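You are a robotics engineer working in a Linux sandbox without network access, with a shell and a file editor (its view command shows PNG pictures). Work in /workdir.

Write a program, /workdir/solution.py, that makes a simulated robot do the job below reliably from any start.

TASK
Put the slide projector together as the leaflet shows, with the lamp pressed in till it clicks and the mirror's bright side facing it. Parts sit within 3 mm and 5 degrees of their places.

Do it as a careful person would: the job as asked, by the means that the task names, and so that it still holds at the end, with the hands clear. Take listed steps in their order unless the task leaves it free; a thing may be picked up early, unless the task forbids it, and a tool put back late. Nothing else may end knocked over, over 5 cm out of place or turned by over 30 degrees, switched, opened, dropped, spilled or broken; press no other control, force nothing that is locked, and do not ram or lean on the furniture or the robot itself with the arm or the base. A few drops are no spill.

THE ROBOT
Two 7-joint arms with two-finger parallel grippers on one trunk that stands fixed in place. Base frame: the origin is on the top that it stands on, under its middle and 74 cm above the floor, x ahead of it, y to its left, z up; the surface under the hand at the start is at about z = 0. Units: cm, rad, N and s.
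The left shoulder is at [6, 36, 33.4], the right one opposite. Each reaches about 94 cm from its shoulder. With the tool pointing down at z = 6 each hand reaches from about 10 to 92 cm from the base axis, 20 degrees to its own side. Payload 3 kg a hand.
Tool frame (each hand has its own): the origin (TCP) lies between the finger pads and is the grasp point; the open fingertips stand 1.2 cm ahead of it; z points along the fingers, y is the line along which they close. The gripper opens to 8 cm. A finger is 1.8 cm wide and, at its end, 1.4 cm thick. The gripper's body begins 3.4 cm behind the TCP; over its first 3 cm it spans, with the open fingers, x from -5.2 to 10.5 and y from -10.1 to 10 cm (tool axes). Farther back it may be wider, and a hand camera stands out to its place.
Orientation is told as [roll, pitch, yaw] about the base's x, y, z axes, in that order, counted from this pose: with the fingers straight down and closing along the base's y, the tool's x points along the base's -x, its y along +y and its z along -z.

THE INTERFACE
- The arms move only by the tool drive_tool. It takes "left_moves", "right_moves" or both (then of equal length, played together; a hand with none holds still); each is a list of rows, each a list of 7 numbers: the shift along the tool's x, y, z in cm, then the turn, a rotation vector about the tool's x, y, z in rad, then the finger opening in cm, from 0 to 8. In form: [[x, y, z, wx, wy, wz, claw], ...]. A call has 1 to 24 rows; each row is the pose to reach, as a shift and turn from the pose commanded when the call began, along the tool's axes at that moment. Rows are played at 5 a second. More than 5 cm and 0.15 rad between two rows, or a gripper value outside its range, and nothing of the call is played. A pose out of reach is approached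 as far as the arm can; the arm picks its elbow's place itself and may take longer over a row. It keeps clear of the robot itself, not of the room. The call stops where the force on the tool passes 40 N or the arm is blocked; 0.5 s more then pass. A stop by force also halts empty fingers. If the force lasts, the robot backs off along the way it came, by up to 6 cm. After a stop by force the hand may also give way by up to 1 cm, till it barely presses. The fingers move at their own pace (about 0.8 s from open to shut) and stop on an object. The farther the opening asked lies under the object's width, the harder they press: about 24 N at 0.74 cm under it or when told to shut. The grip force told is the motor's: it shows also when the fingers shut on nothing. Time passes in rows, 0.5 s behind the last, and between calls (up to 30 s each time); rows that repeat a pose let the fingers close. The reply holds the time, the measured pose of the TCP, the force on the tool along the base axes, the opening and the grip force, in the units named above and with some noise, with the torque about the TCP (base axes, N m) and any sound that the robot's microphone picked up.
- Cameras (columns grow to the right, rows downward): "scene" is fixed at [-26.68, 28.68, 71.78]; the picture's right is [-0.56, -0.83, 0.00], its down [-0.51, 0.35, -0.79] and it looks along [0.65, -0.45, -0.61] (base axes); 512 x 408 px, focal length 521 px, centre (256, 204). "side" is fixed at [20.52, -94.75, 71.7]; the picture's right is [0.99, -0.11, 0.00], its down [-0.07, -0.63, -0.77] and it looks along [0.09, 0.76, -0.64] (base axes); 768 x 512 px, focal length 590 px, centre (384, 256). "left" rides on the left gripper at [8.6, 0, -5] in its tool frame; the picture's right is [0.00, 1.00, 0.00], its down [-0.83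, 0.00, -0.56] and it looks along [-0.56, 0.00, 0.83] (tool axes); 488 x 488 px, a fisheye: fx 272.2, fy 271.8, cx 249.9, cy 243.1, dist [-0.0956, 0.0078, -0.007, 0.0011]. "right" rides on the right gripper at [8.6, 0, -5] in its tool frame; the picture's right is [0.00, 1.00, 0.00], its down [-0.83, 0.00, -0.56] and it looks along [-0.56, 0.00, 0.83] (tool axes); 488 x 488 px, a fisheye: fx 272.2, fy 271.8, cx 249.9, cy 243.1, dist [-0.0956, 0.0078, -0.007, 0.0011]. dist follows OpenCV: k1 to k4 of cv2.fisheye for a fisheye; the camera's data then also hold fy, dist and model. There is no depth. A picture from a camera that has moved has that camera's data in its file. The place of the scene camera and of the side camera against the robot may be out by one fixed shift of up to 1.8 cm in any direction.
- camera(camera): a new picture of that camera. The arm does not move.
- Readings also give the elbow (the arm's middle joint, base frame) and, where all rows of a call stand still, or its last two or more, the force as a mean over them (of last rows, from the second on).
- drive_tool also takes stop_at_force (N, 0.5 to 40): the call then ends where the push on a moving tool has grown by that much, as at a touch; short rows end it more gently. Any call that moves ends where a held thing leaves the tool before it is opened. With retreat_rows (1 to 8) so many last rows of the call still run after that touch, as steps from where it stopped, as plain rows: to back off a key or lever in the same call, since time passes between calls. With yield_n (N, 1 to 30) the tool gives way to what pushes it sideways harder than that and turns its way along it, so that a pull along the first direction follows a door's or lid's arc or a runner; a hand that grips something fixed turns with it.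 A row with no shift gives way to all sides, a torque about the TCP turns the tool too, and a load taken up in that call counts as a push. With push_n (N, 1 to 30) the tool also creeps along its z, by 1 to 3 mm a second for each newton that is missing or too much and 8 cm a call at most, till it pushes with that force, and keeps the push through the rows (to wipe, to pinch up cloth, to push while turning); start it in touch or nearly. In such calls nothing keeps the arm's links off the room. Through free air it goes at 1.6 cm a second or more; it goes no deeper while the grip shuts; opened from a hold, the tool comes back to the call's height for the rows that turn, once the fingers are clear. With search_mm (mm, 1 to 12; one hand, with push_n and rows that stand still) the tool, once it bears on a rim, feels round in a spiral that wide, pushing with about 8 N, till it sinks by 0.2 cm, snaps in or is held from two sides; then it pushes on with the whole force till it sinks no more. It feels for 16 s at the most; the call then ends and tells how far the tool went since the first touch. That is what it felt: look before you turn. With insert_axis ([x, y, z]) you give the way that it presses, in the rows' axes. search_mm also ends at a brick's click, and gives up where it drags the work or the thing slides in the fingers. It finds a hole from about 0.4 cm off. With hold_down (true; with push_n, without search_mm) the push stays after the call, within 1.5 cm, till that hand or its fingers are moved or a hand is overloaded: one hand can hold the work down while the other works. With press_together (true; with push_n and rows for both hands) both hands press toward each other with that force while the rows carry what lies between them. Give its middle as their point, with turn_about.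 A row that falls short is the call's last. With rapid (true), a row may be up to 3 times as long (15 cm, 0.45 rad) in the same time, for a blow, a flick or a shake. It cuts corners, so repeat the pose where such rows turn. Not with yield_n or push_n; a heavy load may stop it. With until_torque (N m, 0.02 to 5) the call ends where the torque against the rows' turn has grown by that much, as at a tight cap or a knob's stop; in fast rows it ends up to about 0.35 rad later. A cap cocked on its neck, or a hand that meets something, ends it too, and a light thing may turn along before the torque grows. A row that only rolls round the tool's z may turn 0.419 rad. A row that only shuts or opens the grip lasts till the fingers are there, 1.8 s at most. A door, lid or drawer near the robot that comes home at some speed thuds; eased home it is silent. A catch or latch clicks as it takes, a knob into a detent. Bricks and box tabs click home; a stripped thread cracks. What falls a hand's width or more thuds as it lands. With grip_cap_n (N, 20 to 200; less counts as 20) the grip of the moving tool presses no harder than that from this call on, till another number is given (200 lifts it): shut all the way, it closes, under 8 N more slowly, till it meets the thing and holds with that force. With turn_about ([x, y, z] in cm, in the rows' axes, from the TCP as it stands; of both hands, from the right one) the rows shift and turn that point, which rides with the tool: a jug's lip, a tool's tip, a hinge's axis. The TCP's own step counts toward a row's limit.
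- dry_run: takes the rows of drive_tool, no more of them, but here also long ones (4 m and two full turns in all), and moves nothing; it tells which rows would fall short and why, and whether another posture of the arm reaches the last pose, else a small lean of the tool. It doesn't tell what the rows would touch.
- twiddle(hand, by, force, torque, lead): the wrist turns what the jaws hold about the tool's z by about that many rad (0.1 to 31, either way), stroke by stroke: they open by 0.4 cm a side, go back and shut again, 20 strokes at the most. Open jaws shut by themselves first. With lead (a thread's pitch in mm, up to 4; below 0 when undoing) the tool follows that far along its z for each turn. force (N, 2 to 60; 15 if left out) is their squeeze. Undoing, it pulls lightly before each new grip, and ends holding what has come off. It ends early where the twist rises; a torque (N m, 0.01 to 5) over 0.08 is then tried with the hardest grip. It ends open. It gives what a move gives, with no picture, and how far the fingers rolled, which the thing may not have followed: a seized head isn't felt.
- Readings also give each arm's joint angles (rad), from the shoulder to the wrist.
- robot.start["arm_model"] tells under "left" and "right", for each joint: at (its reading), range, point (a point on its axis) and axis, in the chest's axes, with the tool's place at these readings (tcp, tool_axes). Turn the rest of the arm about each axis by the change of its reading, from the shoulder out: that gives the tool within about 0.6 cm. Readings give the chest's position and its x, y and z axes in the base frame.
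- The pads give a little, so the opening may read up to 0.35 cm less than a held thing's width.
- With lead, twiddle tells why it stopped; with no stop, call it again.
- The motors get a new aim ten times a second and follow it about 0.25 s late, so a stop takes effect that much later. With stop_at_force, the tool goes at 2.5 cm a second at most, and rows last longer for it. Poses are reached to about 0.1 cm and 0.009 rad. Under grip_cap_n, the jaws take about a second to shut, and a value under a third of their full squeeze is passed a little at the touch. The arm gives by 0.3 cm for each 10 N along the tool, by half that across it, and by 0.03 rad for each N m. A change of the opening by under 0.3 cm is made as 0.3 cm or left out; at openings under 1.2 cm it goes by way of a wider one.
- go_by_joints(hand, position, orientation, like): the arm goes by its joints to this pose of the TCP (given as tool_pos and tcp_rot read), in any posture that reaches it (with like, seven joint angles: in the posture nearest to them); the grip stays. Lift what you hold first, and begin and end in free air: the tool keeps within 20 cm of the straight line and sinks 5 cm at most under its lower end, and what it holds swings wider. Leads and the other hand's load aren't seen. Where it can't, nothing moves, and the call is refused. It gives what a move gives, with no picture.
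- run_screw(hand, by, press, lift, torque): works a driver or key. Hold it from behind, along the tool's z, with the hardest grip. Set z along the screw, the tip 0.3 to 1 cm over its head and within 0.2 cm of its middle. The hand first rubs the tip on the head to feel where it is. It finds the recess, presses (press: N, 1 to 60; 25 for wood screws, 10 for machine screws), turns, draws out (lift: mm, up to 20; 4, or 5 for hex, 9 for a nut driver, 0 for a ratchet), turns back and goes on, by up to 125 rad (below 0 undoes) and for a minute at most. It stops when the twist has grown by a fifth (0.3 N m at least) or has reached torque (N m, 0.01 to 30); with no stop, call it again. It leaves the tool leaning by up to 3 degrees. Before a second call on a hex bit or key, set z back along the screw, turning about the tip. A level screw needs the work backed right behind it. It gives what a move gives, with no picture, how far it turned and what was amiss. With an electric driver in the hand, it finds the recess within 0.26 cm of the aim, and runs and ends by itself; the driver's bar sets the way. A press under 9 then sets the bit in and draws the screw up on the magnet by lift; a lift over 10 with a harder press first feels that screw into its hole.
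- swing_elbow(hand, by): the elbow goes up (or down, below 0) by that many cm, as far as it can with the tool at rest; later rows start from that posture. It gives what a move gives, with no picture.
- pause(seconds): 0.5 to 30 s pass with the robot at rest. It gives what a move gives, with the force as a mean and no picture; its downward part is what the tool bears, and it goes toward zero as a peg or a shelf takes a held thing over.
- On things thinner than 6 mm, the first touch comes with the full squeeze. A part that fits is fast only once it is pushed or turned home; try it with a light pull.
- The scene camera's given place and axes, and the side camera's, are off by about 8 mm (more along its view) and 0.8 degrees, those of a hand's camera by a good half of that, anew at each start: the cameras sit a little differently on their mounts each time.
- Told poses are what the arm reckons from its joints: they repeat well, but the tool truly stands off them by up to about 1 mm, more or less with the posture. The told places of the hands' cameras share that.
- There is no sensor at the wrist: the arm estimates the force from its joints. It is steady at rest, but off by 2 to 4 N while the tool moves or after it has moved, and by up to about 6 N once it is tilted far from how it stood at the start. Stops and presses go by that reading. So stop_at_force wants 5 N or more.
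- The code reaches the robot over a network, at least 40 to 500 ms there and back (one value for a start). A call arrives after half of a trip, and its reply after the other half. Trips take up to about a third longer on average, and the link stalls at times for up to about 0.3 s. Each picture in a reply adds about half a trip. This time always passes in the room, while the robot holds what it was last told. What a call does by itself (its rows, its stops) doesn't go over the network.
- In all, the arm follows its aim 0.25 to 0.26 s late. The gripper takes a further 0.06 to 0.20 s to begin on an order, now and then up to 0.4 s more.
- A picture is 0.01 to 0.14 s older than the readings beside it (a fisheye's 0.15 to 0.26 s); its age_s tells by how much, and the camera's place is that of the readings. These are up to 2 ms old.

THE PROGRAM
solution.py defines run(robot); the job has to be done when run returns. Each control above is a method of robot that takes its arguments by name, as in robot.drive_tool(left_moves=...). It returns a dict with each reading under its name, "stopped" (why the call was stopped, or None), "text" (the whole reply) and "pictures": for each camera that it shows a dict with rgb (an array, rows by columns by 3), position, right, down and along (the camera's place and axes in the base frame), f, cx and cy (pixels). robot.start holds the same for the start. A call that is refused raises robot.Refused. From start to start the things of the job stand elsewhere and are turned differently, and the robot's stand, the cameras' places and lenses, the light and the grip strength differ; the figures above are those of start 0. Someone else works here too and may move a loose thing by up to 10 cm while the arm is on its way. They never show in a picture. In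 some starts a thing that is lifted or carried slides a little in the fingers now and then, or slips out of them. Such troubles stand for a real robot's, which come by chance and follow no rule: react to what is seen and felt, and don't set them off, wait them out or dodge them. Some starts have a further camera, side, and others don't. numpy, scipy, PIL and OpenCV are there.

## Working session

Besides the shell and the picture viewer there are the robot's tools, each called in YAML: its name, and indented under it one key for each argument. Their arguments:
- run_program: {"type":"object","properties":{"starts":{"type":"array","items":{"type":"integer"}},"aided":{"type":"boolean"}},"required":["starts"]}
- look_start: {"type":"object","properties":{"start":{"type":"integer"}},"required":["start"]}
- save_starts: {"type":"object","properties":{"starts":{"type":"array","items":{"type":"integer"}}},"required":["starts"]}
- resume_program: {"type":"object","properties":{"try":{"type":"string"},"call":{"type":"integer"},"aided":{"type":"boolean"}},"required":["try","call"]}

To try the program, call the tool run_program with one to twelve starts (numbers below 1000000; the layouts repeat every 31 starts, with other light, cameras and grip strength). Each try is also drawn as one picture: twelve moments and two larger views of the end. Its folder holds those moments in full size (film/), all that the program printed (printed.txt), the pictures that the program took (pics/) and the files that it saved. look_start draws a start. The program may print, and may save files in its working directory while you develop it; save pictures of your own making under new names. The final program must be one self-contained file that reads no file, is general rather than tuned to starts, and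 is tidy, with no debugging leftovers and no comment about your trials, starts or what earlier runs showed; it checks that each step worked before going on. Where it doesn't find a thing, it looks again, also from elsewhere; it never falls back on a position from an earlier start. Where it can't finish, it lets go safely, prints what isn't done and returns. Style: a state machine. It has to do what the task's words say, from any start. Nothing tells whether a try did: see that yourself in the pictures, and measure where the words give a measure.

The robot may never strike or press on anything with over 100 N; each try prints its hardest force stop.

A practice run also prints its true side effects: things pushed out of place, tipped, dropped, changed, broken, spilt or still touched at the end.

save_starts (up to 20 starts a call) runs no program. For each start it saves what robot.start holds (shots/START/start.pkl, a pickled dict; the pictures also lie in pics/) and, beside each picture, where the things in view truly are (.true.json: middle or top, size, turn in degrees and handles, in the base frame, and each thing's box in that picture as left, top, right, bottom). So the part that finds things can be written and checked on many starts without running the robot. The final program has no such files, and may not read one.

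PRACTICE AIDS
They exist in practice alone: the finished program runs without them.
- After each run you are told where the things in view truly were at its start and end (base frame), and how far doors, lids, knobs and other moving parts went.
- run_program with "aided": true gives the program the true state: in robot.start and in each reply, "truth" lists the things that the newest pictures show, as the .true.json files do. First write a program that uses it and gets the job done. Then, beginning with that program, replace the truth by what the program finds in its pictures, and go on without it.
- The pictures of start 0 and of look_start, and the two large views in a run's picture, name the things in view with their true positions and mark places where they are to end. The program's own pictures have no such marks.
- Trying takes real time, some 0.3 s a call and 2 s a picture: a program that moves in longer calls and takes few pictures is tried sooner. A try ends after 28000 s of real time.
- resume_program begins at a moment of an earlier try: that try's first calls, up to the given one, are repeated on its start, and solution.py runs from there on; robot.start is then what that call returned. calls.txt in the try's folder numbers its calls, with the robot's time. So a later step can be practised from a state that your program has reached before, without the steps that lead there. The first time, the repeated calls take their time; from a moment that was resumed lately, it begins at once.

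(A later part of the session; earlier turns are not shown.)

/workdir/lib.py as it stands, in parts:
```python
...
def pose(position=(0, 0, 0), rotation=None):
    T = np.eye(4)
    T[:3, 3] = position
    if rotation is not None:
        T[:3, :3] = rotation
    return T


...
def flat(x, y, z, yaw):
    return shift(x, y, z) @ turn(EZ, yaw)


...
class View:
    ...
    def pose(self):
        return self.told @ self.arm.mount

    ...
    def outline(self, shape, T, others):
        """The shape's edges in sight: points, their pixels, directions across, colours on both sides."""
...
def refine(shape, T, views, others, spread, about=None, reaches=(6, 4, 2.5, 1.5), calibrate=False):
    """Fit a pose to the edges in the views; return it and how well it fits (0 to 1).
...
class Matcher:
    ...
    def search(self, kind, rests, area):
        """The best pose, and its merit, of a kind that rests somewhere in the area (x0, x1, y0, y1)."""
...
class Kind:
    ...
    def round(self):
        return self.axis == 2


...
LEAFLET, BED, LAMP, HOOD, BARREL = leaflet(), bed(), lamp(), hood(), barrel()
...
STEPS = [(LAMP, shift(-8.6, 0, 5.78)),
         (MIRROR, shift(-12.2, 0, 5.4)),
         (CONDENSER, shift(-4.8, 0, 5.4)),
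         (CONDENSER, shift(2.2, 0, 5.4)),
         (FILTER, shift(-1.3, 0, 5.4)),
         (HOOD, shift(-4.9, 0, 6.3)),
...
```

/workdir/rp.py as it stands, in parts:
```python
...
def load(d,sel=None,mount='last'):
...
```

```bash
cd /workdir && cat src/35_plan.py; sed -n 255,285p src/20_vision.py
```

```text
# --------------------------------------------------------------------------
# Choosing an arm, a grasp and the ways in and out
# --------------------------------------------------------------------------

Move = collections.namedtuple('Move', 'arm grasp take put target final', defaults=[True])


class Way(collections.namedtuple('Way', 'posture poses opening hand')):
    """A posture above a part, the tool's poses from there down to it, the jaws' opening and the room they take."""

    def moved_to(self, T):
        return self._replace(poses=[pose(P[:3, 3] - self.poses[-1][:3, 3]) @ T for P in self.poses])


class Planner:
    """Plans how to bring one part from a pose to one of some targets."""

    def __init__(self, arms, kind, obstacles, failures):
        self.arms, self.kind, self.obstacles, self.failures = arms, kind, obstacles, failures
        self.around = joined([obstacles, STAND, TABLE, FENCE])
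        self.grasps = self.usable(kind.grasps)
        self.puts = {}

    def usable(self, grasps):
        """The grasps in which the hand's body is clear of the part and its camera shows it; end on costs more."""
        tools = np.array([grasp.pose for grasp in grasps])
        eyes = (tools @ HAND_CAMERA)[:, :3, 3]
        clear = box_gaps(tools, tuple(part[6:] for part in OPEN_HAND), self.kind.solid, 1) > 0.2
        clear &= point_gaps(eyes, self.kind.solid) > 4
        end_on = np.maximum(0.8 - np.arccos(np.abs(unit(eyes)[:, 2])), 0) * self.kind.round
        return [grasp._replace(cost=grasp.cost + (4 if grasp.rough else 12) * blind)
                for grasp, fits, blind in zip(grasps, clear, end_on) if fits and (grasp.rough or blind < 0.38)]

    def crowding(self, tools, hand):
        """The cost of how near the hand comes to things at each pose; inf where it can't be."""
        cost = np.full(len(tools), np.inf)
        index = np.flatnonzero(tools[:, 2, 2] < -0.25)
        fingers = box_gaps(tools[index], tuple(part[:6] for part in hand), self.around, 0.6)
        index, fingers = index[fingers > 0.15], fingers[fingers > 0.15]
        body = box_gaps(tools[index], tuple(part[6:] for part in hand), self.around, 1.5)
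        posts = (POSTS - tools[index, None, :3, 3]) @ tools[index, :3, :3]
        clear = (body > 0.3) & (point_gaps(posts, hand).min(1, initial=np.inf) > POST_RADIUS)
        cost[index] = np.where(clear, 2 * np.maximum(0.35 - fingers, 0) + 1.2 * (1.5 - body) ** 2, np.inf)
        return cost

    def mistrust(self, arm, tools):
        """The cost of tool poses that are like those at which this arm has failed."""
        cost = np.zeros(len(tools))
        for failed_arm, T, weight in self.failures:
            unlike = np.linalg.norm((tools - T)[:, :3] * (1.5, 1.5, 1.5, 0.3), axis=(1, 2))
            cost += weight * (failed_arm is arm) * np.maximum(1 - unlike, 0)
        return cost

    def still_clear(self, way):
        """Whether the hand keeps off everything along a way."""
        tools = np.array([between(A, B, s) for A, B in zip(way.poses, way.poses[1:]) for s in (0.25, 0.5, 0.75, 1)])
        return box_gaps(tools, way.hand, self.around, 1).min() > 0.03

    def way(self, arm, at, grasp, opening, slants):
        """(cost, way) for the tool to come down to the part at a pose from a clear posture above, or None."""
        T, load = at @ grasp.pose, moved(inv(grasp.pose), self.kind.solid)
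        posture = arm.posture_for(T, self.obstacles)
        if posture is None:
            return None
        hand = hand_solid(grasp.width, opening)
        rise = max(6, SAFE_HEIGHT - apply(at, self.kind.shape.corners)[:, 2].min())
        for slant in slants:
            poses = [shift(z=2) @ T, pose(2 * EZ + (rise - 2) * unit((1 - slant) * EZ - slant * T[:3, 2])) @ T]
            path = arm.chain.follow(posture[1], poses)
            if path is None or arm.chain.slack(path).min() < 0.05 or arm.room(path, self.obstacles).min() < 0.7:
                continue
            gaps = box_gaps(arm.chain.tool(path), hand, self.around)
            if gaps.min() > 0.2 and arm.room(path[-1], self.obstacles, joined([hand, load])).min() > 0.7:
                return posture[0] + arm.strain(path[-1]) + 0.3 * slant, Way(path[-1], [*poses[::-1], T], opening, hand)
        return None

    def put(self, arm, grasp, targets):
        """(cost, (way, target)) for the best of the targets, each given with a cost, or None."""
        key = arm.side, id(grasp), id(targets)
        if targets and key not in self.puts:
            costs, poses = (np.array(column) for column in zip(*targets))
            tools, options = poses @ grasp.pose, []
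            for spare in (1.0, 0.5):
                opening = min(8, grasp.width + spare)
                total = costs + self.crowding(tools, hand_solid(grasp.width, opening)) + (1 - spare) + 0.6 * (1 + tools[:, 2, 2])
                options += [(cost, (target, opening)) for cost, target in zip(total, poses)]

            def weigh(option):
                target, opening = option
                way = self.way(arm, target, grasp, opening, (0,))
                return way and (way[0], (way[1], target))

            self.puts[key] = cheapest(options, weigh, lambda option: arm.ease(option[0] @ grasp.pose), 3), grasp, targets
        return self.puts[key][0] if targets else None

    def move(self, T, targets, rough=(), patience=20):
        """(cost, move) from the part's pose T, by a proper grasp or one of the rough ones; or None."""
        spins = self.kind.twins if self.kind.round else [np.eye(4)]
        takes = [(grasp, T @ spin) for grasp in self.grasps if not grasp.rough for spin in spins]
        takes += [(grasp, T) for grasp in rough]
        options = []
        for width, spare in itertools.product({grasp.width for grasp, _ in takes}, (1.8, 0.9)):
            group = [take for take in takes if take[0].width == width]
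            tools = np.array([at @ grasp.pose for grasp, at in group])
            opening = min(8, width + spare)
            costs = self.crowding(tools, hand_solid(width, opening)) + [grasp.cost for grasp, _ in group]
            costs += 1.8 - spare + 4 * tools[:, 2, 1] ** 2 + 0.6 * (1 + tools[:, 2, 2])
            options += [(cost, (arm, grasp, at, opening)) for arm in self.arms
                        for cost, (grasp, at) in zip(costs + self.mistrust(arm, tools), group)]

        def weigh(option):
            arm, grasp, at, opening = option
            take = self.way(arm, at, grasp, opening, (0, 0.5, 1))
            put = take and self.put(arm, grasp, targets)
            return put and (take[0] + put[0], Move(arm, grasp, take[1], *put[1]))

        return cheapest(options, weigh, lambda option: option[0].ease(option[2] @ option[1].pose), patience)

    def rests(self, spots):
        """Poses in which the part can be laid down on the spots."""
        poses = np.array([flat(*spot, yaw) @ rest for spot in spots for yaw in np.arange(8) * math.tau / 8
                          for rest in self.kind.rests[:1 if self.kind.round else None]])
        return poses[box_gaps(poses, self.kind.solid, self.obstacles) > 2]

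    def stops(self, targets, spots):
        """The rests from which one move reaches a target, each with the cost of that move."""
        onward = [(self.move(rest, targets, patience=3), rest) for rest in self.rests(spots)]
        return [(move[0], rest) for move, rest in onward if move]

    def rough(self, count):
        """Grasps that are only good for shifting the part; a round part has them at random."""
        drawn = rough_holds(*self.kind.bulk, count, self.arms[0].random) if self.kind.bulk else []
        return [grasp for grasp in self.grasps if grasp.rough] + (drawn and self.usable(drawn))

    def relay(self, T, targets, spots):
        """(cost, move) that lays the part down on a spot one or two moves from a target, or None."""
        for _ in range(2):
            targets = self.stops(targets, spots)
            nearer = [(cost + 0.015 * gap(T, rest)[0], rest) for cost, rest in targets]
            for count in (600, 12000) if nearer else ():
                best = self.move(T, nearer, self.rough(count))
                if best:
                    return best[0], best[1]._replace(final=False)
        return None
        def misses(x):
            result = []
            for view, points, found, across, _ in marks:
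                camera = view.told @ mount @ twist(x[6:]) if calibrate else view.pose
                result.append(((view.pixels(apply(inv(camera) @ place(x), points)) - found) * across).sum(1))
            return np.concatenate(result)

        clear = np.concatenate([mark[4] for mark in marks])
        miss = misses(x)
        J = np.column_stack([misses(x + step) - miss for step in 1e-4 * np.eye(len(x))]) / 1e-4
        step = np.zeros(len(x))
        for tolerance in np.linspace(reach, 0.35 * reach, 6):
            weight = clear * min(1, 100 / len(clear)) / (1 + ((miss + J @ step) / tolerance) ** 2)
            step = np.linalg.solve((J.T * weight) @ J + np.diag(spread ** -2.0),
                                   -(J.T * weight) @ miss - x / spread ** 2)
        x = x + step
        quality = np.mean(clear / (1 + (miss + J @ step) ** 4))
        if calibrate:
            arm.mount = mount @ twist(x[6:])
    return place(x), quality


class Matcher:
    """Rates poses of a shape by the colours that the views show there."""

    def __init__(self, shape, views, others):
        self.shape, self.views, self.others = shape, views, others
        self.depths = [view.depth_map(others) for view in views]
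        self.random = np.random.default_rng(0)

    def rate(self, poses, count=120):
```

```bash
cd /workdir && cat src/40_job.py
```

```text
# --------------------------------------------------------------------------
# The job: a state machine. Each state is a method that returns the next one.
# --------------------------------------------------------------------------

# Until the leaflet is found, the arms keep out of where it may stand.
ANY_LEAFLET = boxes((36, 80, -60, 20, 0, 28))
OVERVIEWS = {'left': ((33, 18, 0), (33, -6, 0)), 'right': ((33, -56, 0), (33, -30, 0))}
TOUCH_FORCE = 8
PRESS_FORCE = 34
TROUBLES_PER_STEP = 15
LOOKS_PER_GRIP = 8


class Job:

    def __init__(self, robot):
        self.arms = Arm(robot, 'left'), Arm(robot, 'right')
        self.arms[0].other, self.arms[1].other = self.arms[::-1]
        self.scene, self.views, self.bed = Scene(), [], None
        self.fitted = [None] * len(STEPS)
        self.part, self.move, self.seat = None, None, None
        self.looks, self.clicked = 0, False
        self.troubles = collections.Counter()
        self.failures = []

    def run(self):
        state = self.survey
        while state:
            try:
                state = state()
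            except Trouble as trouble:
                print(f'{self.kind.name if self.bed else "survey"}: {trouble}')
                self.troubles[self.step] += 1
                state = self.recover if self.troubles[self.step] <= TROUBLES_PER_STEP else self.give_up

    @property
    def step(self):
        """The first step of the leaflet that isn't done, else the last."""
        return next((k for k, part in enumerate(self.fitted) if not part), len(STEPS) - 1)

    @property
    def kind(self):
        return STEPS[self.step][0]

    # Helpers

    def travel(self, arm, posture, obstacles=None):
        """Park the other arm, then go to a posture."""
        if obstacles is None:
            obstacles = self.scene.obstacles(arm.held)
        if np.abs(arm.other.joints - PARKED[arm.other.side]).max() > 0.1:
            arm.other.travel(PARKED[arm.other.side], obstacles)
        arm.travel(posture, obstacles)

    def look_at(self, point, distance, arms=None, dislike=lambda camera: 0, obstacles=None):
        """A view of a point by the arm that gets there most easily."""
        if obstacles is None:
            obstacles = self.scene.obstacles()
        options = [(arm.viewpoint(np.array(point, float), distance, joined([obstacles, ANY_PART]), dislike), arm)
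                   for arm in arms or self.arms]
        options = [(*found, arm) for found, arm in options if found]
        if not options:
            raise Trouble('there is no place to look from')
        _, posture, arm = min(options, key=lambda option: option[0])
        self.travel(arm, posture, obstacles)
        self.views.append(arm.look())
        return self.views[-1]

    def afresh(self, camera):
        """Dislike of the places that the last views were taken from."""
        return sum(0.4 * max(0, 12 - gap(camera, view.pose)[0]) for view in self.views[-3:])

    def planner(self, part, *left_out):
        return Planner(self.arms, part.kind, self.scene.obstacles(part, *left_out), self.failures)

    def places(self, part):
        """The part's poses in the projector, each with a cost."""
        goal = next(goal for (kind, goal), done in zip(STEPS, self.fitted) if kind is part.kind and not done)
        return [(0, self.bed.pose @ goal @ twin) for twin in part.kind.twins]

    def spots(self, *left_out):
        return self.scene.clear_spots(self.scene.obstacles(*left_out), self.bed.pose)

    def plan(self, part, *left_out):
        """The best move for a part, to its place or else to a better spot; None if there is none."""
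        planner, places = self.planner(part, *left_out), self.places(part)
        options = [planner.move(part.pose, places)]
        if not options[0] or options[0][0] > 8:
            relay = planner.relay(part.pose, places, self.spots(part))
            options.append(relay and (relay[0] + 3, relay[1]))
        return min(filter(None, options), key=lambda option: option[0], default=(0, None))[1]

    def sits_right(self, part, goal, views, slack):
        """Whether the views show a part in its place; None where they don't show the part clearly."""
        others = self.scene.others(part)
        matcher = Matcher(part.kind.shape, views, others)
        there = matcher.settle(goal, slack * np.array([0.06, 0.06, 0.04, 0.01, 0.01, 0.01]))
        near = matcher.best_near([goal, shift(z=1.5) @ goal], np.array([0.4, 0.4, 0.6, 0.08, 0.08, 0.05]))
        T, merit = there if there[1] > 0.92 * near[1] else near
        if merit < 0.8 * LEAST_MERIT:
            return None
        distance, angle = misfit(part.kind, T, goal)
        right = distance < 0.3 * slack and angle < 0.065 * slack
        if part.kind is MIRROR and sum(bright_side(T, view, others) for view in views) < -0.2:
            T, right = T @ HALF_TURN, False
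        part.pose = goal if right else squared(part.kind, T)
        return right

    def check_place(self, part, goal, view, slack=1.0):
        """Raise a trouble unless a part is seen in its place; a doubt is settled with views from other sides."""
        views = [view]
        while not (right := self.sits_right(part, goal, views, slack)) and len(views) < 3:
            views.append(self.look_at(goal[:3, 3], 18, dislike=self.afresh))
        if not right:
            part.fitted, self.part = False, part
            self.fitted = [None if other is part else other for other in self.fitted]
            if right is None:
                self.scene.things.remove(part)
            raise Trouble('it does not sit in its place')

    # States: finding things

    def survey(self):
        """Look over the table with both hands, and find the leaflet and the bed."""
        for arm in self.arms:
            arm.drive(shift(z=max(0, 37 - arm.tool[2, 3])) @ arm.aim, step=4.5)
        self.scene, self.views = Scene(), []
        for arm in self.arms:
            for point in OVERVIEWS[arm.side]:
                toward = lambda camera: 3 * np.linalg.norm(unit(camera[:3, 3] - point) - (0.3, 0, 0.95))
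                self.look_at(point, 44 + 3 * (self.troubles[0] % 4), [arm], toward, ANY_LEAFLET)
        if not (self.scene.find(LEAFLET, self.views) and self.scene.find(BED, self.views)):
            raise Trouble('the leaflet or the bed is not in sight')
        return self.calibrate

    def calibrate(self):
        """Look at the bed from several sides: that tells how it stands and how each camera sits."""
        (leaflet, bed), overviews = self.scene.things, list(self.views)
        near = {arm: [] for arm in self.arms[::-1]}
        for arm, views in near.items():
            alike = lambda camera: sum(4 * max(0, 1.4 - gap(camera, view.pose)[1]) ** 2 for view in views)
            while len(views) < 3:
                views.append(self.look_at(bed.pose[:3, 3] + 3 * EZ, 22, [arm], alike))

        def fit(arm, T):
            arm.mount, spread = np.eye(4), [1, 1, 0.01, 0.001, 0.001, 0.1]
            T, _ = refine(BED.shape, T, near[arm], [leaflet], spread, reaches=(14, 10, 6, 4), calibrate=True)
            views = [view for view in self.views if view.arm is arm]
            return refine(BED.shape, T, views, [leaflet], spread, reaches=(4, 2.5, 1.5, 1.5), calibrate=True)

        start = max(bed.pose, bed.pose @ HALF_TURN, key=lambda T: sum(fit(arm, T)[1] for arm in self.arms))
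        poses, qualities = zip(*(fit(arm, start) for arm in self.arms))
        if min(qualities) < 0.3 or gap(*poses)[0] > 0.6:
            raise Trouble('the bed does not fit the pictures')
        bed.pose = between(*poses, 0.5)
        leaflet.pose, _ = refine(LEAFLET.shape, leaflet.pose, overviews, [bed], [1, 1, 0.1, 0.005, 0.005, 0.05])
        self.bed, self.views = bed, overviews
        return self.take_stock

    def take_stock(self):
        """Find the parts and their boards in the overviews."""
        find = lambda kind, area=WORK_AREA: self.scene.find(kind, self.views, area)
        find(HOOD)
        plates = [plate.pose[:3, 3] for plate in map(find, (MIRROR, FILTER, CARRIER)) if plate]
        if plates:
            for kind, radius in ((CONDENSER, 15), (CONDENSER, 15), (GLASS_BOARD, 9)):
                find(kind, around(np.mean(plates, axis=0), radius))
        for kind in (HOOD_BOARD, BARREL, LAMP):
            find(kind)
        return self.choose

    def seek(self):
        """Look for the missing part: first where it was last, then all over the table."""
        points = [self.part.pose[:3, 3] * (1, 1, 0)] * 2 if self.part and self.part.kind is self.kind else []
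        points += [self.bed.pose[:3, 3] + (x, y, 0) for y in (25, 0, -25, 45, -45) for x in (10, -8)]
        for count, point in enumerate(points, 1):
            view = self.look_at(point, 28, dislike=self.afresh)
            self.scene.update(view)
            if self.scene.loose(self.kind) or self.scene.find(self.kind, self.views[-min(count, 2):],
                                                              around(point, 24), anyhow=True):
                return self.choose
        raise Trouble('it is nowhere to be seen')

    # States: planning

    def choose(self):
        """Take up the next step of the leaflet, and plan the move for its part."""
        parts = self.scene.loose(self.kind)
        if not parts:
            return self.seek
        for self.part in parts:
            self.move = self.plan(self.part)
            if self.move:
                return self.approach
        return self.make_room

    def make_room(self):
        """No grasp reaches the part: set a neighbour aside, or else have a closer look."""
        neighbours = [thing for thing in self.scene.loose() if 0 < gap(thing.pose, self.part.pose)[0] < 18]
        for neighbour in sorted(neighbours, key=lambda thing: gap(thing.pose, self.part.pose)[0]):
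            if self.plan(self.part, neighbour):
                relay = self.planner(neighbour).relay(neighbour.pose, self.places(neighbour), self.spots())
                if relay:
                    self.part, self.move = neighbour, relay[1]
                    return self.approach
        self.scene.update(self.look_at(self.part.pose[:3, 3], 18, dislike=self.afresh), self.part)
        raise Trouble('no grasp reaches it')

    def replan(self):
        """The part has shifted in the fingers: plan its way down for the grip as it is now."""
        arm, planner, places = self.move.arm, self.planner(self.part), self.places(self.part)
        grasp = Grasp(inv(arm.grip), arm.width, 0, self.move.grasp.rough)
        put = self.move.final and planner.put(arm, grasp, places)
        final = bool(put)
        spots = self.spots(self.part)
        spun = lambda targets: [(cost, T @ twin) for cost, T in targets for twin in self.part.kind.twins]
        put = (put or planner.put(arm, grasp, spun(planner.stops(places, spots)))
               or planner.put(arm, grasp, spun((0, rest) for rest in planner.rests(spots))))
        if not put:
            return self.set_down
        self.move = Move(arm, grasp, None, *put[1], final)
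        return self.carry

    # States: moving a part

    def approach(self):
        """Go above the part and look whether the plan still holds."""
        arm, take, before = self.move.arm, self.move.take, self.part.pose
        self.travel(arm, take.posture)
        arm.set_jaws(take.opening)
        self.scene.update(arm.look(), self.part)
        if self.part not in self.scene.things:
            raise Trouble('it is no longer where it was')
        distance, angle = gap(before, self.part.pose)
        take = take.moved_to(self.part.pose @ inv(before) @ take.poses[-1])
        if distance > 1.5 or angle > 0.3 or not self.planner(self.part).still_clear(take):
            raise Trouble('it lies otherwise than planned for')
        if not arm.can_drive(take.poses):
            self.failures.append((arm, take.poses[-1], 10))
            raise Trouble('the arm does not reach that grasp')
        self.move = self.move._replace(take=take)
        return self.grasp

    def grasp(self):
        """Go down, shut the jaws, check the width and lift."""
        arm, grasp, (hover, above, contact) = self.move.arm, self.move.grasp, self.move.take.poses
        self.failures.append((arm, contact, 2))
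        arm.drive(hover)
        down = all(arm.drive(T, step=step, stop_at_force=TOUCH_FORCE) for T, step in ((above, 0.5), (contact, 0.25)))
        if not down and gap(arm.tool, contact)[0] > 0.5:
            arm.drive(hover, step=1)
            raise Trouble('the hand met something on its way down')
        arm.set_jaws(0)
        least = min(grasp.width, 0.6 * self.part.kind.girth) if grasp.rough else grasp.width
        if not least - 0.4 < arm.width < grasp.width + 0.6:
            arm.set_jaws(self.move.take.opening)
            arm.drive(above, step=1)
            arm.drive(hover)
            raise Trouble('the jaws missed it')
        arm.held, arm.grip, self.looks = self.part, inv(grasp.pose), 0
        if not (arm.drive(above, step=1) and arm.drive(hover, step=2)):
            raise Trouble('the lift was stopped')
        return self.check_grip

    def check_grip(self):
        """See how the part sits in the fingers, and go on with the plan if it still holds."""
        arm, put = self.move.arm, self.move.put
        view = arm.look()
        arm.check_held()
        self.looks += 1
        if self.looks > LOOKS_PER_GRIP or not self.scene.follow_held(view, self.move.grasp.rough):
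            return self.set_down
        contact = self.move.target @ inv(arm.grip)
        distance, angle = gap(contact, put.poses[-1])
        if distance > 1 or angle > 0.2 or not self.planner(self.part).still_clear(put.moved_to(contact)):
            return self.replan
        if np.abs(arm.joints - put.posture).max() > 0.25:
            return self.carry
        self.seat = self.line_up(view) if self.move.final else self.move.target
        return self.lower

    def line_up(self, view):
        """The target, corrected across the bed by the view from right above it."""
        bed, spread = self.bed.pose, [0.003, 0.15, 0.003, 0.0003, 0.0003, 0.001]
        T, quality = refine(BED.shape, bed, [view], self.scene.others(self.bed), spread, bed, (4, 3, 2, 1.5))
        return T @ inv(bed) @ self.move.target if quality > 0.3 else self.move.target

    def carry(self):
        self.travel(self.move.arm, self.move.put.posture)
        return self.check_grip

    def seated(self):
        """Whether the held part has come down as far as it should."""
        return self.part.pose[2, 3] - self.seat[2, 3] < (0.55 if self.part.kind is LAMP else 0.3)

    def lower(self):
        """Lower the part till it rests."""
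        arm = self.move.arm
        contact = self.seat @ inv(arm.grip)
        arm.drive(shift(z=arm.tool[2, 3] - contact[2, 3]) @ contact, step=0.5)
        arm.drive(shift(z=-0.6) @ contact, step=0.4, stop_at_force=TOUCH_FORCE)
        self.clicked = self.part.kind is LAMP and 'snap' in arm.heard
        arm.check_held()
        sure = self.seated() and self.part.kind is not BARREL
        return self.release if sure or not self.move.final else self.feel

    def feel(self):
        """The part may have slid in the fingers, or sit on a rim beside its seat: look, then feel for the seat."""
        arm = self.move.arm
        self.scene.follow_held(arm.look(), False)
        aside = np.linalg.norm((self.part.pose - self.seat)[:2, 3])
        if aside > 0.45 or misfit(self.part.kind, self.part.pose, self.seat)[1] > 0.1:
            raise Trouble('it has shifted in the fingers')
        if not self.seated() or self.part.kind is BARREL:
            arm.feel_down()
            self.clicked = self.part.kind is LAMP and 'snap' in arm.heard
        arm.check_held()
        if not self.seated():
            raise Trouble('it does not go in')
        return self.release

    def release(self):
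        """Let go and draw the hand back."""
        arm, put = self.move.arm, self.move.put
        arm.held = None
        arm.set_jaws(put.opening)
        arm.drive(shift(z=put.poses[0][2, 3] - arm.tool[2, 3]) @ arm.aim, step=1.5)
        self.part.pose = squared(self.part.kind, self.move.target)
        return self.inspect if self.move.final else self.choose

    def set_down(self):
        """The grip is of no use: lower the part onto the bare table, however it hangs, and let go."""
        arm = self.move.arm
        obstacles = self.scene.obstacles(self.part)
        tools = [pose((*spot[:2], SAFE_HEIGHT + 8)) @ spin @ pose(rotation=arm.tool[:3, :3])
                 for spot in self.spots(self.part) for spin in SPINS[::3]]
        postures = [arm.posture_for(T, obstacles, arm.joints, arm.solid()) for T in tools]
        if any(postures):
            self.travel(arm, min(filter(None, postures), key=lambda option: option[0])[1])
        arm.lay_down()
        self.scene.things.remove(self.part)
        raise Trouble('it hung badly and was laid down')

    # States: checking

    def inspect(self):
        """See that the part has stayed in its place."""
        goal = self.bed.pose @ STEPS[self.step][1]
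        self.check_place(self.part, goal, self.move.arm.look(), 2.5 if self.kind is LAMP else 1)
        return self.press if self.kind is LAMP and not self.clicked else self.advance

    def press(self):
        """Press the lamp with the shut fingertips, harder and harder, till it clicks."""
        planner, tip = self.planner(self.part), Grasp(frame((0, 0, 4.53), -EZ, EX), 0, 0)
        options = [(*put, arm) for arm in self.arms for put in [planner.put(arm, tip, self.places(self.part))] if put]
        if not options:
            raise Trouble('no hand gets at it to press')
        _, (way, _), arm = min(options, key=lambda option: option[0])
        hover, above, contact = way.poses
        self.travel(arm, way.posture)
        arm.set_jaws(0)
        arm.drive(above, step=1.5)
        unloaded, depth = arm.force[2], -0.8
        while not self.clicked and depth < 1.8 and arm.force[2] - unloaded < PRESS_FORCE:
            depth += 0.2
            free = arm.drive(shift(z=-depth) @ contact, step=0.5, rest=2)
            self.clicked = 'snap' in arm.heard
            if not free:
                break
        home = arm.tool[2, 3] - contact[2, 3] < 0.1
        arm.drive(above, step=1)
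        arm.drive(hover)
        if not (self.clicked or home):
            raise Trouble('it did not click')
        return self.advance

    def advance(self):
        print(f'{self.kind.name}: fitted')
        self.part.fitted, self.fitted[self.step] = True, self.part
        return self.review if all(self.fitted) else self.choose

    def review(self):
        """A last look at the parts that are in sight."""
        view = self.look_at(apply(self.bed.pose, (5, 0, 7)), 22)
        for part, (kind, goal) in zip(self.fitted, STEPS):
            if kind in (HOOD, CARRIER, BARREL):
                self.check_place(part, self.bed.pose @ goal, view)
        return self.finish

    # States: troubles and the end

    def recover(self):
        """After a trouble: lift the hands, then go on with a part that is still held or plan afresh."""
        if not self.bed:
            return self.survey
        for arm in self.arms:
            if arm.held:
                arm.set_jaws(0)
                if arm.width < 0.2:
                    self.scene.things.remove(arm.held)
                    arm.held = None
            arm.rise()
        return self.check_grip if any(arm.held for arm in self.arms) else self.choose

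    def finish(self):
        self.park()
        print('The projector is assembled.')

    def give_up(self):
        """Lay down what is held, draw back and tell what is left."""
        with contextlib.suppress(Trouble):
            if any(arm.held for arm in self.arms):
                self.set_down()
        for arm in self.arms:
            if arm.held:
                arm.lay_down()
        self.park()
        print('Not done:', ', '.join(kind.name for (kind, _), part in zip(STEPS, self.fitted) if not part))

    def park(self):
        for arm in self.arms:
            arm.rise()
        with contextlib.suppress(Trouble):
            self.travel(self.arms[0], PARKED['left'], None if self.bed else ANY_LEAFLET)


def run(robot):
    Job(robot).run()
```

```bash
cd /workdir && cat tail.py lg.sh sts.py e6.py mk.sh ed.py sv.py; ls runs | tail -20
```

```text
# ---- development wrapper ----
import pickle, time, sys
np.set_printoptions(precision=2,suppress=True,linewidth=200)
LOG=open('log.txt','w'); NV=[0]; STATE=['']; JOB=[None]; TRUTH={}
def log(*a): print(*a,file=LOG,flush=True)
class Spy:
    def __init__(s,r): s.r=r; s.start=r.start; s.Refused=r.Refused; s.n=0
    def __getattr__(s,n):
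        def f(**kw):
            s.n+=1
            try: rep=getattr(s.r,n)(**kw)
            except s.r.Refused as e: log('   REFUSED',n,str(e)[:200]); raise
            if 'truth' in rep: TRUTH['t']=rep['truth']
            if n=='dry_run':
                if 'short' in rep['text']: log('   dry',rep['text'][:250])
            elif n!='camera':
                side=kw.get('hand') or ('left' if 'left_moves' in kw else 'right'); g=lambda k:np.array(rep[side+'_'+k])
                st=rep['stopped'] or ''; st='TOUCH' if 'as much as was asked' in st else ('STOP '+st[st.find('):')+2:][:90] if st else '')
                log('   #%d %s %s t%.0f'%(s.n,n[:5],side[0],rep['t']),g('tool_pos'),'F',g('wrist_force').round(0),'w',g('grip_width'),st,'HEARD '+str(rep['heard']) if rep.get('heard') else '')
            elif rep.get('heard'): log('   HEARD',rep['heard'])
            return rep
        return f
_View=View.__init__
def _view(self,arm,pic):
    _View(self,arm,pic); j=JOB[0]; self.n=NV[0]
    pickle.dump(dict(pic=pic,side=arm.side,tool=arm.tool,q=arm.joints,oq=arm.other.joints,width=arm.width,mount=arm.mount,truth=TRUTH.get('t'),step=j.step,
        things=[(t.kind.name,t.pose,t.fitted) for t in j.scene.things],held=arm.held and arm.held.kind.name,grip=arm.grip),open(f'v{NV[0]:03d}_{STATE[0]}.pkl','wb')); log('   view',NV[0]); NV[0]+=1
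View.__init__=_view
FITS=[]
_best=Matcher.best_near
def _b(self,*a,**k):
    r=_best(self,*a,**k); FITS.append('%.2f'%r[1]); return r
Matcher.best_near=_b
def _tilt(k,T): return '%.2f'%gap(squared(k,T),levelled(k,T))[1]
_fol=Scene.follow
def _f(self,part,view):
    FITS.clear(); T=part.pose; r=_fol(self,part,view); log('      follow',part.kind.name,r,*FITS,part.pose[:3,3],'tilt',_tilt(part.kind,part.pose),'moved %.2f %.2f'%misfit(part.kind,T,part.pose)); return r
Scene.follow=_f
_fh=Scene.follow_held
def _h(self,view,rough):
    FITS.clear(); g=view.arm.grip; p=view.arm.held; FITS.append('%.2f'%Matcher(p.kind.shape,[view],self.others(p)).settle(p.pose,[0.1,0.04,0.1,0.008,0.015,0.008],view.arm.tool)[1]); r=_fh(self,view,rough); log('      held',r,*FITS,untwist(view.arm.grip@inv(g))); return r
Scene.follow_held=_h
_sr=Job.sits_right
def _r(self,part,goal,views,slack=1.0):
    FITS.clear(); m=Matcher(part.kind.shape,views,self.scene.others(part)); T,q=m.settle(goal,slack*np.array([0.06,0.06,0.04,0.01,0.01,0.01]))
    r=_sr(self,part,goal,views,slack); log('      sits',part.kind.name,r,'%.2f'%q,*FITS,untwist(inv(goal)@T),'' if r else untwist(inv(goal)@part.pose)); return r
Job.sits_right=_r
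_search=Matcher.search
def _se(self,kind,rests,area):
    t0=time.process_time(); T,m=_search(self,kind,rests,area); log('      search',kind.name,'%.2f'%m,T is not None and (T[:3,3],T[:3,kind.axis]),'%.0fs'%(time.process_time()-t0)); return T,m
Matcher.search=_se
_bs=bright_side
def bright_side(*a):
    r=_bs(*a); log('      bright %.2f'%r); return r
def _wrap(name):
    f=getattr(Job,name)
    def g(self,*a):
        if name!='line_up': STATE[0]=name.replace('_',''); log(name,self.kind.name,'cpu %.0f'%time.process_time())
        try: r=f(self,*a)
        except Trouble as e: log('TROUBLE',e); raise
        if name in('choose','make_room','replan') and r.__name__ in('approach','carry'):
            m=self.move; log('   move',self.part.kind.name,m.arm.side,'final' if m.final else 'relay','w',m.grasp.width,'rough'*m.grasp.rough,m.grasp.pose[:3,3],m.grasp.pose[:3,2],*(('take',m.take.poses[-1][:3,3],m.take.poses[-1][:3,2],'%.1f'%m.take.opening) if m.take else ()),'put',m.put.poses[-1][:3,3],m.put.poses[-1][:3,2],m.put.opening)
        if name=='calibrate': log('   bed',self.bed.pose[:3,3],'%.4f'%heading(self.bed.pose[:,0]),[untwist(a.mount) for a in self.arms])
        if name=='line_up': log('      bedfit',(r-self.move.target)[:2,3])
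        if name in('lower','feel'): log('      above %.2f'%(self.part.pose[2,3]-self.move.target[2,3]))
        return r
    g.__name__=name; setattr(Job,name,g)
for _n in list(vars(Job))[list(vars(Job)).index('survey'):]:
    if not _n.startswith('_') and _n not in('park','seated'): _wrap(_n)
def run(robot):
    JOB[0]=Job(Spy(robot)); JOB[0].run()
#!/bin/bash
# lg.sh RUN [from-pattern] [lines]   (env G: drop pattern)
d=$(ls -d /workdir/runs/$1* | tail -1)
awk -v p="${2:-.}" 'f||$0~p{f=1;print}' $d/log.txt | grep -v "${G:-#[0-9]* \(go_by\|drive\).*w [0-9.]* *$}" | sed 's/  */ /g; s/array//g; s/\[ /[/g; s/ \]/]/g; s/-0\. /0 /g; s/0\. /0 /g; s/-*0\.\]/0]/g; s/ cpu [0-9]*$//' | cut -c1-${W:-200} | head -${3:-80}
import sys,glob,re
for d in sorted(sum([glob.glob('/workdir/runs/%s*'%r) for r in sys.argv[2:]],[])):
    out=[];cur=''
    for l in open(d+'/log.txt'):
        w=l.split(); l=' '.join(w).replace('[ ','[').replace(' ]',']').replace('-0.]','0]').replace('0.]','0]').replace('-0. ','0 ').replace('0. ','0 ').replace('0.','.')
        if w[0]=='move':
            if cur: out.append(cur)
            m=re.match(r'move (.*?) (left|right) (final|relay) w (\S+) (rough)?',l); cur='%s %s%s%s'%(m[1][:6],m[2][0],m[3][0],'R' if m[5] else '')
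        elif w[0]=='held': m=re.match(r'held (\w+) (.*?) (\[.*)',l); v=[abs(float(x)) for x in m[3].strip('[]').split()]; cur+=' H%s/%s(%.2f,%.2f)'%(m[2].split()[0],m[2].split()[-1],max(v[:3]),max(v[3:]))
        elif w[0]=='bedfit': cur+=' B'+','.join(l.split('[')[1].strip(']').split()[:1])
        elif w[0]=='above': cur+=' ^'+l.split()[1]
        elif w[0]=='feel': cur+=' feel'
        elif w[0]=='sits': m=re.match(r'sits .*? (True|False|None) (\S+) (\S+)',l); cur+=' S%s%s/%s'%(m[1][0],m[2],m[3])
        elif w[0]=='TROUBLE': cur+=' !'+l[8:26]
    out.append(cur); print(d.split('/')[-1])
    for o in out:
        if re.match(sys.argv[1],o): print('  ',o[:230])
from rp import *
res=collections.defaultdict(list)
for run in sys.argv[1:]:
  for d in sorted(glob.glob('/workdir/runs/%s*'%run)):
    fs=sorted(glob.glob(d+'/v*.pkl')); sel=[n for n,f in enumerate(fs) if re.search('checkgrip|inspect|review',f)] if (re:=__import__('re')) else 0
    A,V=load(d,sel[:34]); out=[]
    for v in V:
        bed=[t for t in v.things if t.kind is BED][0]; goal=bed.pose@STEPS[v.r['step']][1]
        if np.linalg.norm((v.tool-goal)[:2,3])>(5 if v.tag=='checkgrip' else 25): continue
        parts=[bed]+[t for t in v.things if t.fitted]; oth=[t for t in v.things if t not in parts]
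        sh=Shape(*[(c,apply(inv(bed.pose)@p.pose,k)) for p in parts for c,k in p.kind.shape.pieces],step=.5)
        T,q=refine(sh,bed.pose,[v],oth,[.3,.3,.003,3e-4,3e-4,.02],bed.pose,(8,5,3,2,1.5)); n=len(v.outline(sh,bed.pose,oth)[0])
        e=(inv(bed.pose)@T@STEPS[v.r['step']][1]-STEPS[v.r['step']][1])[:2,3]; yaw=untwist(inv(bed.pose)@T)[5]
        if num(d)==9 and v.r['step']==7: out.append('%d:%s %.3f q%.2f'%(v.n,e.round(2),yaw,q))
        else: res[v.tag,v.r['step']].append([*e,yaw*10,q,n/100])
    if out: print(out)
for k in sorted(res): R=np.array(res[k]); print(k,len(R),'mean',R.mean(0).round(2),'maxabs',np.abs(R[:,:3]).max(0).round(2),'min q,n',R[:,3:].min(0).round(2))
#!/bin/bash
cd /workdir; cat src/*.py > lib.py; if [ -n "$1" ]; then cat lib.py $1 > solution.py; else cp lib.py solution.py; fi
def sub(f,a,b):
    f='/workdir/src/'+[x for x in __import__('os').listdir('/workdir/src') if x.startswith(f)][0] if f[0].isdigit() else f
    s=open(f).read(); assert s.count(a)==1,(f,s.count(a),a); open(f,'w').write(s.replace(a,b))
def span(f,a,b,new):
    f='/workdir/src/'+[x for x in __import__('os').listdir('/workdir/src') if x.startswith(f)][0] if f[0].isdigit() else f
    s=open(f).read(); assert s.count(a)==1,(f,s.count(a),a); i=s.index(a); j=s.index(b,i+1) if b else len(s); open(f,'w').write(s[:i]+new+s[j:])
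# sv.py RUN "sel" [RUN "sel" ...] : crops round the held / nearest part with overlay
from rp import *
import os
ims=[]; R=int(os.environ.get('R',110)); SC=int(os.environ.get('S',2))
for run,sel in zip(sys.argv[1::2],sys.argv[2::2]):
    A,V=load(rundir(run),eval(sel))
    for v in V:
        parts=[t for t in v.things if t.kind.grasps]; k=STEPS[v.r['step']][0]
        th=min([t for t in parts if t.kind is k] or parts,key=lambda t:gap(t.pose,v.tool)[0])
        v.arm.tool=v.tool
        if os.environ.get('GAM'): v.rgb=255*(v.rgb/255)**.6
        im=overlay(v,v.things if os.environ.get('ALL') else [th],SC,(th.pose[:3,3],R) if R else None); cv2.putText(im,'%s %d %s'%(run[-3:],v.n,v.tag),(5,18),0,.6,(255,255,0),2); ims.append(im)
save('view/sheet.png',grid(ims,max(1,1800//ims[0].shape[1])))
013_start7
014_start7
015_start0
015_start10
015_start7
016_start10
017_start0
017_start1
017_start2
017_start3
017_start5
017_start7
018_start2
019_start2
020_start14
020_start2
020_start3
020_start30
020_start4
020_start9
```

```bash
cd /workdir && for d in runs/01[3-9]* runs/02*; do echo $d; awk '/^press/{f=1;next} /^(advance|TROUBLE)/{f=0} f' $d/log.txt | grep drive | sed 's/  */ /g; s/\[ /[/g; s/ \]/]/g' | awk '{sub(/ #[0-9]* drive /,""); print}' | tail -6 | head -4 | cut -c1-120; done 2>/dev/null | head -70; grep -c . /dev/null; grep -h "HEARD" runs/01[3-9]*/log.txt runs/02*/log.txt | sed 's/.*HEARD//' | sort | uniq -c
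```

```text
runs/013_start7
runs/014_start7
l t106 [33.68 -6.45 16.31] F [-0. -1. 0.] w 0.0 
l t107 [33.69 -6.46 12.37] F [0. -0. 0.] w 0.0 
l t112 [33.75 -6.67 10.33] F [0. -0. 1.] w 0.0 {'stop_at_force': 32} {'stopped': 'stopped in row 21 (left hand): the for
l t113 [33.72 -6.36 16.34] F [-0. 1. -1.] w 0.0 {'stops so far': '1, the hardest at 40 N'}
runs/015_start0
runs/015_start10
l t130 [33.75 -16.47 10.44] F [-2. 1. 7.] w 0.0 
l t131 [33.81 -16.52 10.43] F [-3. 1. 10.] w 0.0 
l t132 [33.81 -16.58 10.44] F [-2. 1. 14.] w 0.0 
l t133 [33.78 -16.52 10.35] F [-4. 5. 18.] w 0.0 HEARD snap
runs/015_start7
l t133 [33.74 -6.55 10.45] F [-1. -0. 7.] w 0.0 
l t134 [33.75 -6.61 10.45] F [-1. 0. 11.] w 0.0 
l t135 [33.8 -6.6 10.43] F [-1. 0. 15.] w 0.0 
l t136 [33.75 -6.58 10.35] F [-3. 2. 20.] w 0.0 HEARD snap
runs/016_start10
runs/017_start0
l t178 [28.72 -11.39 10.41] F [-1. -1. 7.] w 0.0 
l t180 [28.78 -11.48 10.39] F [-1. 1. 12.] w 0.0 
l t181 [28.77 -11.5 10.38] F [-1. 1. 16.] w 0.0 
l t182 [28.77 -11.47 10.3] F [-2. 3. 16.] w 0.0 HEARD snap
runs/017_start1
l t207 [33.86 -6.4 10.51] F [-0. 3. 14.] w 0.0 
l t208 [33.89 -6.43 10.49] F [0. 2. 17.] w 0.0 
l t210 [33.92 -6.49 10.49] F [1. 2. 18.] w 0.0 
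l t211 [33.83 -6.36 10.42] F [-0. 6. 24.] w 0.0 HEARD snap
runs/017_start2
l t198 [33.71 -16.41 10.46] F [-1. 2. 8.] w 0.0 
l t200 [33.71 -16.44 10.46] F [-1. 2. 11.] w 0.0 
l t201 [33.73 -16.52 10.45] F [-1. 2. 15.] w 0.0 
l t202 [33.73 -16.48 10.32] F [-1. 6. 18.] w 0.0 HEARD snap
runs/017_start3
l t176 [33.71 -16.49 10.43] F [0. 1. 11.] w 0.0 
l t177 [33.76 -16.53 10.43] F [0. 0. 13.] w 0.0 
l t178 [33.79 -16.67 10.42] F [1. 0. 16.] w 0.0 
l t180 [33.75 -16.58 10.36] F [-2. 4. 20.] w 0.0 HEARD snap
runs/017_start5
l t232 [33.67 -16.56 10.5] F [0. 1. 10.] w 0.0 
l t233 [33.71 -16.59 10.49] F [0. 1. 14.] w 0.0 
l t235 [33.75 -16.71 10.45] F [-1. 0. 17.] w 0.0 
l t236 [33.68 -16.58 10.38] F [-4. 5. 22.] w 0.0 HEARD snap
runs/017_start7
l t134 [33.71 -6.55 10.46] F [-1. 2. 9.] w 0.0 
l t135 [33.74 -6.58 10.45] F [-1. -0. 11.] w 0.0 
l t136 [33.81 -6.6 10.43] F [-1. -1. 15.] w 0.0 
l t138 [33.74 -6.58 10.33] F [-3. 4. 18.] w 0.0 HEARD snap
runs/018_start2
runs/019_start2
runs/020_start14
runs/020_start2
l t203 [33.65 -16.46 10.46] F [-0. 1. 8.] w 0.0 
l t204 [33.68 -16.52 10.44] F [-1. 1. 11.] w 0.0 
l t206 [33.73 -16.56 10.43] F [-2. 1. 14.] w 0.0 
l t207 [33.67 -16.5 10.36] F [-3. 3. 18.] w 0.0 HEARD snap
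runs/020_start3
runs/020_start30
l t183 [33.77 -11.54 10.45] F [-2. 1. 13.] w 0.0 
l t185 [33.74 -11.52 10.45] F [-2. 1. 15.] w 0.0 
l t186 [33.79 -11.61 10.41] F [-1. 1. 18.] w 0.0 
l t187 [33.7 -11.6 10.39] F [0. 0. 0.] w 0.48 STOP the force on the tool passed its limit at 50 N (the readings are from
runs/020_start4
l t351 [33.7 -6.55 10.45] F [-2. 2. 8.] w 0.0 
l t352 [33.71 -6.54 10.44] F [-2. 2. 12.] w 0.0 
l t353 [33.73 -6.67 10.44] F [-1. 1. 16.] w 0.0 
l t354 [33.67 -6.53 10.33] F [-4. 5. 21.] w 0.0 HEARD snap
runs/020_start9
l t215 [23.65 -16.51 10.47] F [-1. 2. 13.] w 0.0 
l t217 [23.67 -16.55 10.46] F [-0. 2. 15.] w 0.0 
0
     14  snap
      7  thud
```

```bash
cd /workdir && cat rp.py | head -60; cat > e7.py <<'E'
from rp import *
import re
res=collections.defaultdict(list)
for run in sys.argv[1:]:
  for d in sorted(glob.glob('/workdir/runs/%s*'%run)):
    fs=sorted(glob.glob(d+'/v*.pkl')); sel=[n for n,f in enumerate(fs) if re.search('checkgrip',f)]
    A,V=load(d,sel[:34])
    for v in V:
        bed=[t for t in v.things if t.kind is BED][0]; goal=bed.pose@STEPS[v.r['step']][1]
        if np.linalg.norm((v.tool-goal)[:2,3])>5: continue
        oth=[t for t in v.things if t is not bed]
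        f=lambda P:refine(BED.shape,P,[v],oth,[0.003,0.15,0.003,.0003,.0003,.001],P,(4,3,2,1.5))[1]
        n=len(v.outline(BED.shape,bed.pose,oth)[0])
        res[v.r['step']].append([n,f(bed.pose),f(bed.pose@flat(3,2,0,.1)),f(bed.pose@flat(-1,-1,0,0)),f(bed.pose@flat(5,0.3,0,.03))])
for k in sorted(res): R=np.array(res[k]); print(k,len(R),'min',R.min(0).round(2),'med',np.median(R,0).round(2),'max',R.max(0).round(2))
E
OMP_NUM_THREADS=1 python e7.py 017 020
```

```text
from dev import *
import glob,sys
BYNAME={k.name:k for k in KINDS.values()}
def rundir(s): return sorted(glob.glob('/workdir/runs/*'+s+'*' if '_' in s else '/workdir/runs/'+s+'_*'))[-1]
def load(d,sel=None,mount='last'):
    fr=FR(num(d)); A={k:Arm(fr,k) for k in('left','right')}; A['left'].other,A['right'].other=A['right'],A['left']; V=[]
    fs=sorted(glob.glob(d+'/v*.pkl')); R=[pickle.load(open(f,'rb')) for f in fs]
    for n,(f,r) in enumerate(zip(fs,R)):
        if sel is not None and n not in sel: continue
        a=A[r['side']]; a.tool,a.joints,a.width=r['tool'],r['q'],r['width']; a.other.joints=r['oq']; a.other.tool=a.other.chain.tool(r['oq'])
        v=View(a,r['pic']); v.tag=f.split('_')[-1][:-4]; v.side=r['side']; v.n=n; v.r=r
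        v.things=[Thing(BYNAME[k],P,ft) for k,P,ft in r['things']]; V.append(v)
    if mount=='last':
        for r in R: A[r['side']].mount=r['mount']
    return A,V
def show(V,scale=1,n=4,crop=None,things=True,f='view/sheet.png'):
    ims=[]
    for v in V:
        im=overlay(v,v.things if things is True else things or [],scale,crop); cv2.putText(im,'%d %s'%(v.n,v.tag),(5,18),0,.6,(255,255,0),2); ims.append(im)
    save(f,grid(ims,n))
if __name__=='__main__':
    d=rundir(sys.argv[1]); A,V=load(d,eval(sys.argv[2])); sc=float(sys.argv[3]) if len(sys.argv)>3 else 1
    show(V,sc,int(4/sc),things=len(sys.argv)<5)
0 19 min [64.    0.2   0.05  0.05  0.17] med [196.     0.38   0.07   0.07   0.2 ] max [437.     0.6    0.11   0.12   0.38]
1 12 min [229.     0.37   0.05   0.05   0.19] med [248.     0.41   0.07   0.07   0.33] max [454.     0.46   0.09   0.08   0.35]
2 12 min [356.     0.41   0.06   0.06   0.21] med [372.     0.47   0.08   0.08   0.24] max [384.     0.52   0.1    0.1    0.27]
3 12 min [266.     0.47   0.07   0.04   0.17] med [368.     0.48   0.08   0.08   0.18] max [377.     0.51   0.1    0.1    0.19]
4 12 min [252.     0.49   0.06   0.05   0.15] med [316.     0.54   0.08   0.08   0.19] max [377.     0.58   0.1    0.1    0.21]
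5 12 min [0. 0. 0. 0. 0.] med [83.    0.54  0.06  0.03  0.12] max [110.     0.6    0.1    0.06   0.29]
6 11 min [49.    0.35  0.04  0.04  0.1 ] med [137.     0.6    0.06   0.06   0.15] max [235.     0.71   0.08   0.07   0.29]
7 30 min [88.    0.33  0.04  0.03  0.03] med [114.     0.52   0.07   0.05   0.16] max [206.     0.63   0.09   0.07   0.23]
```

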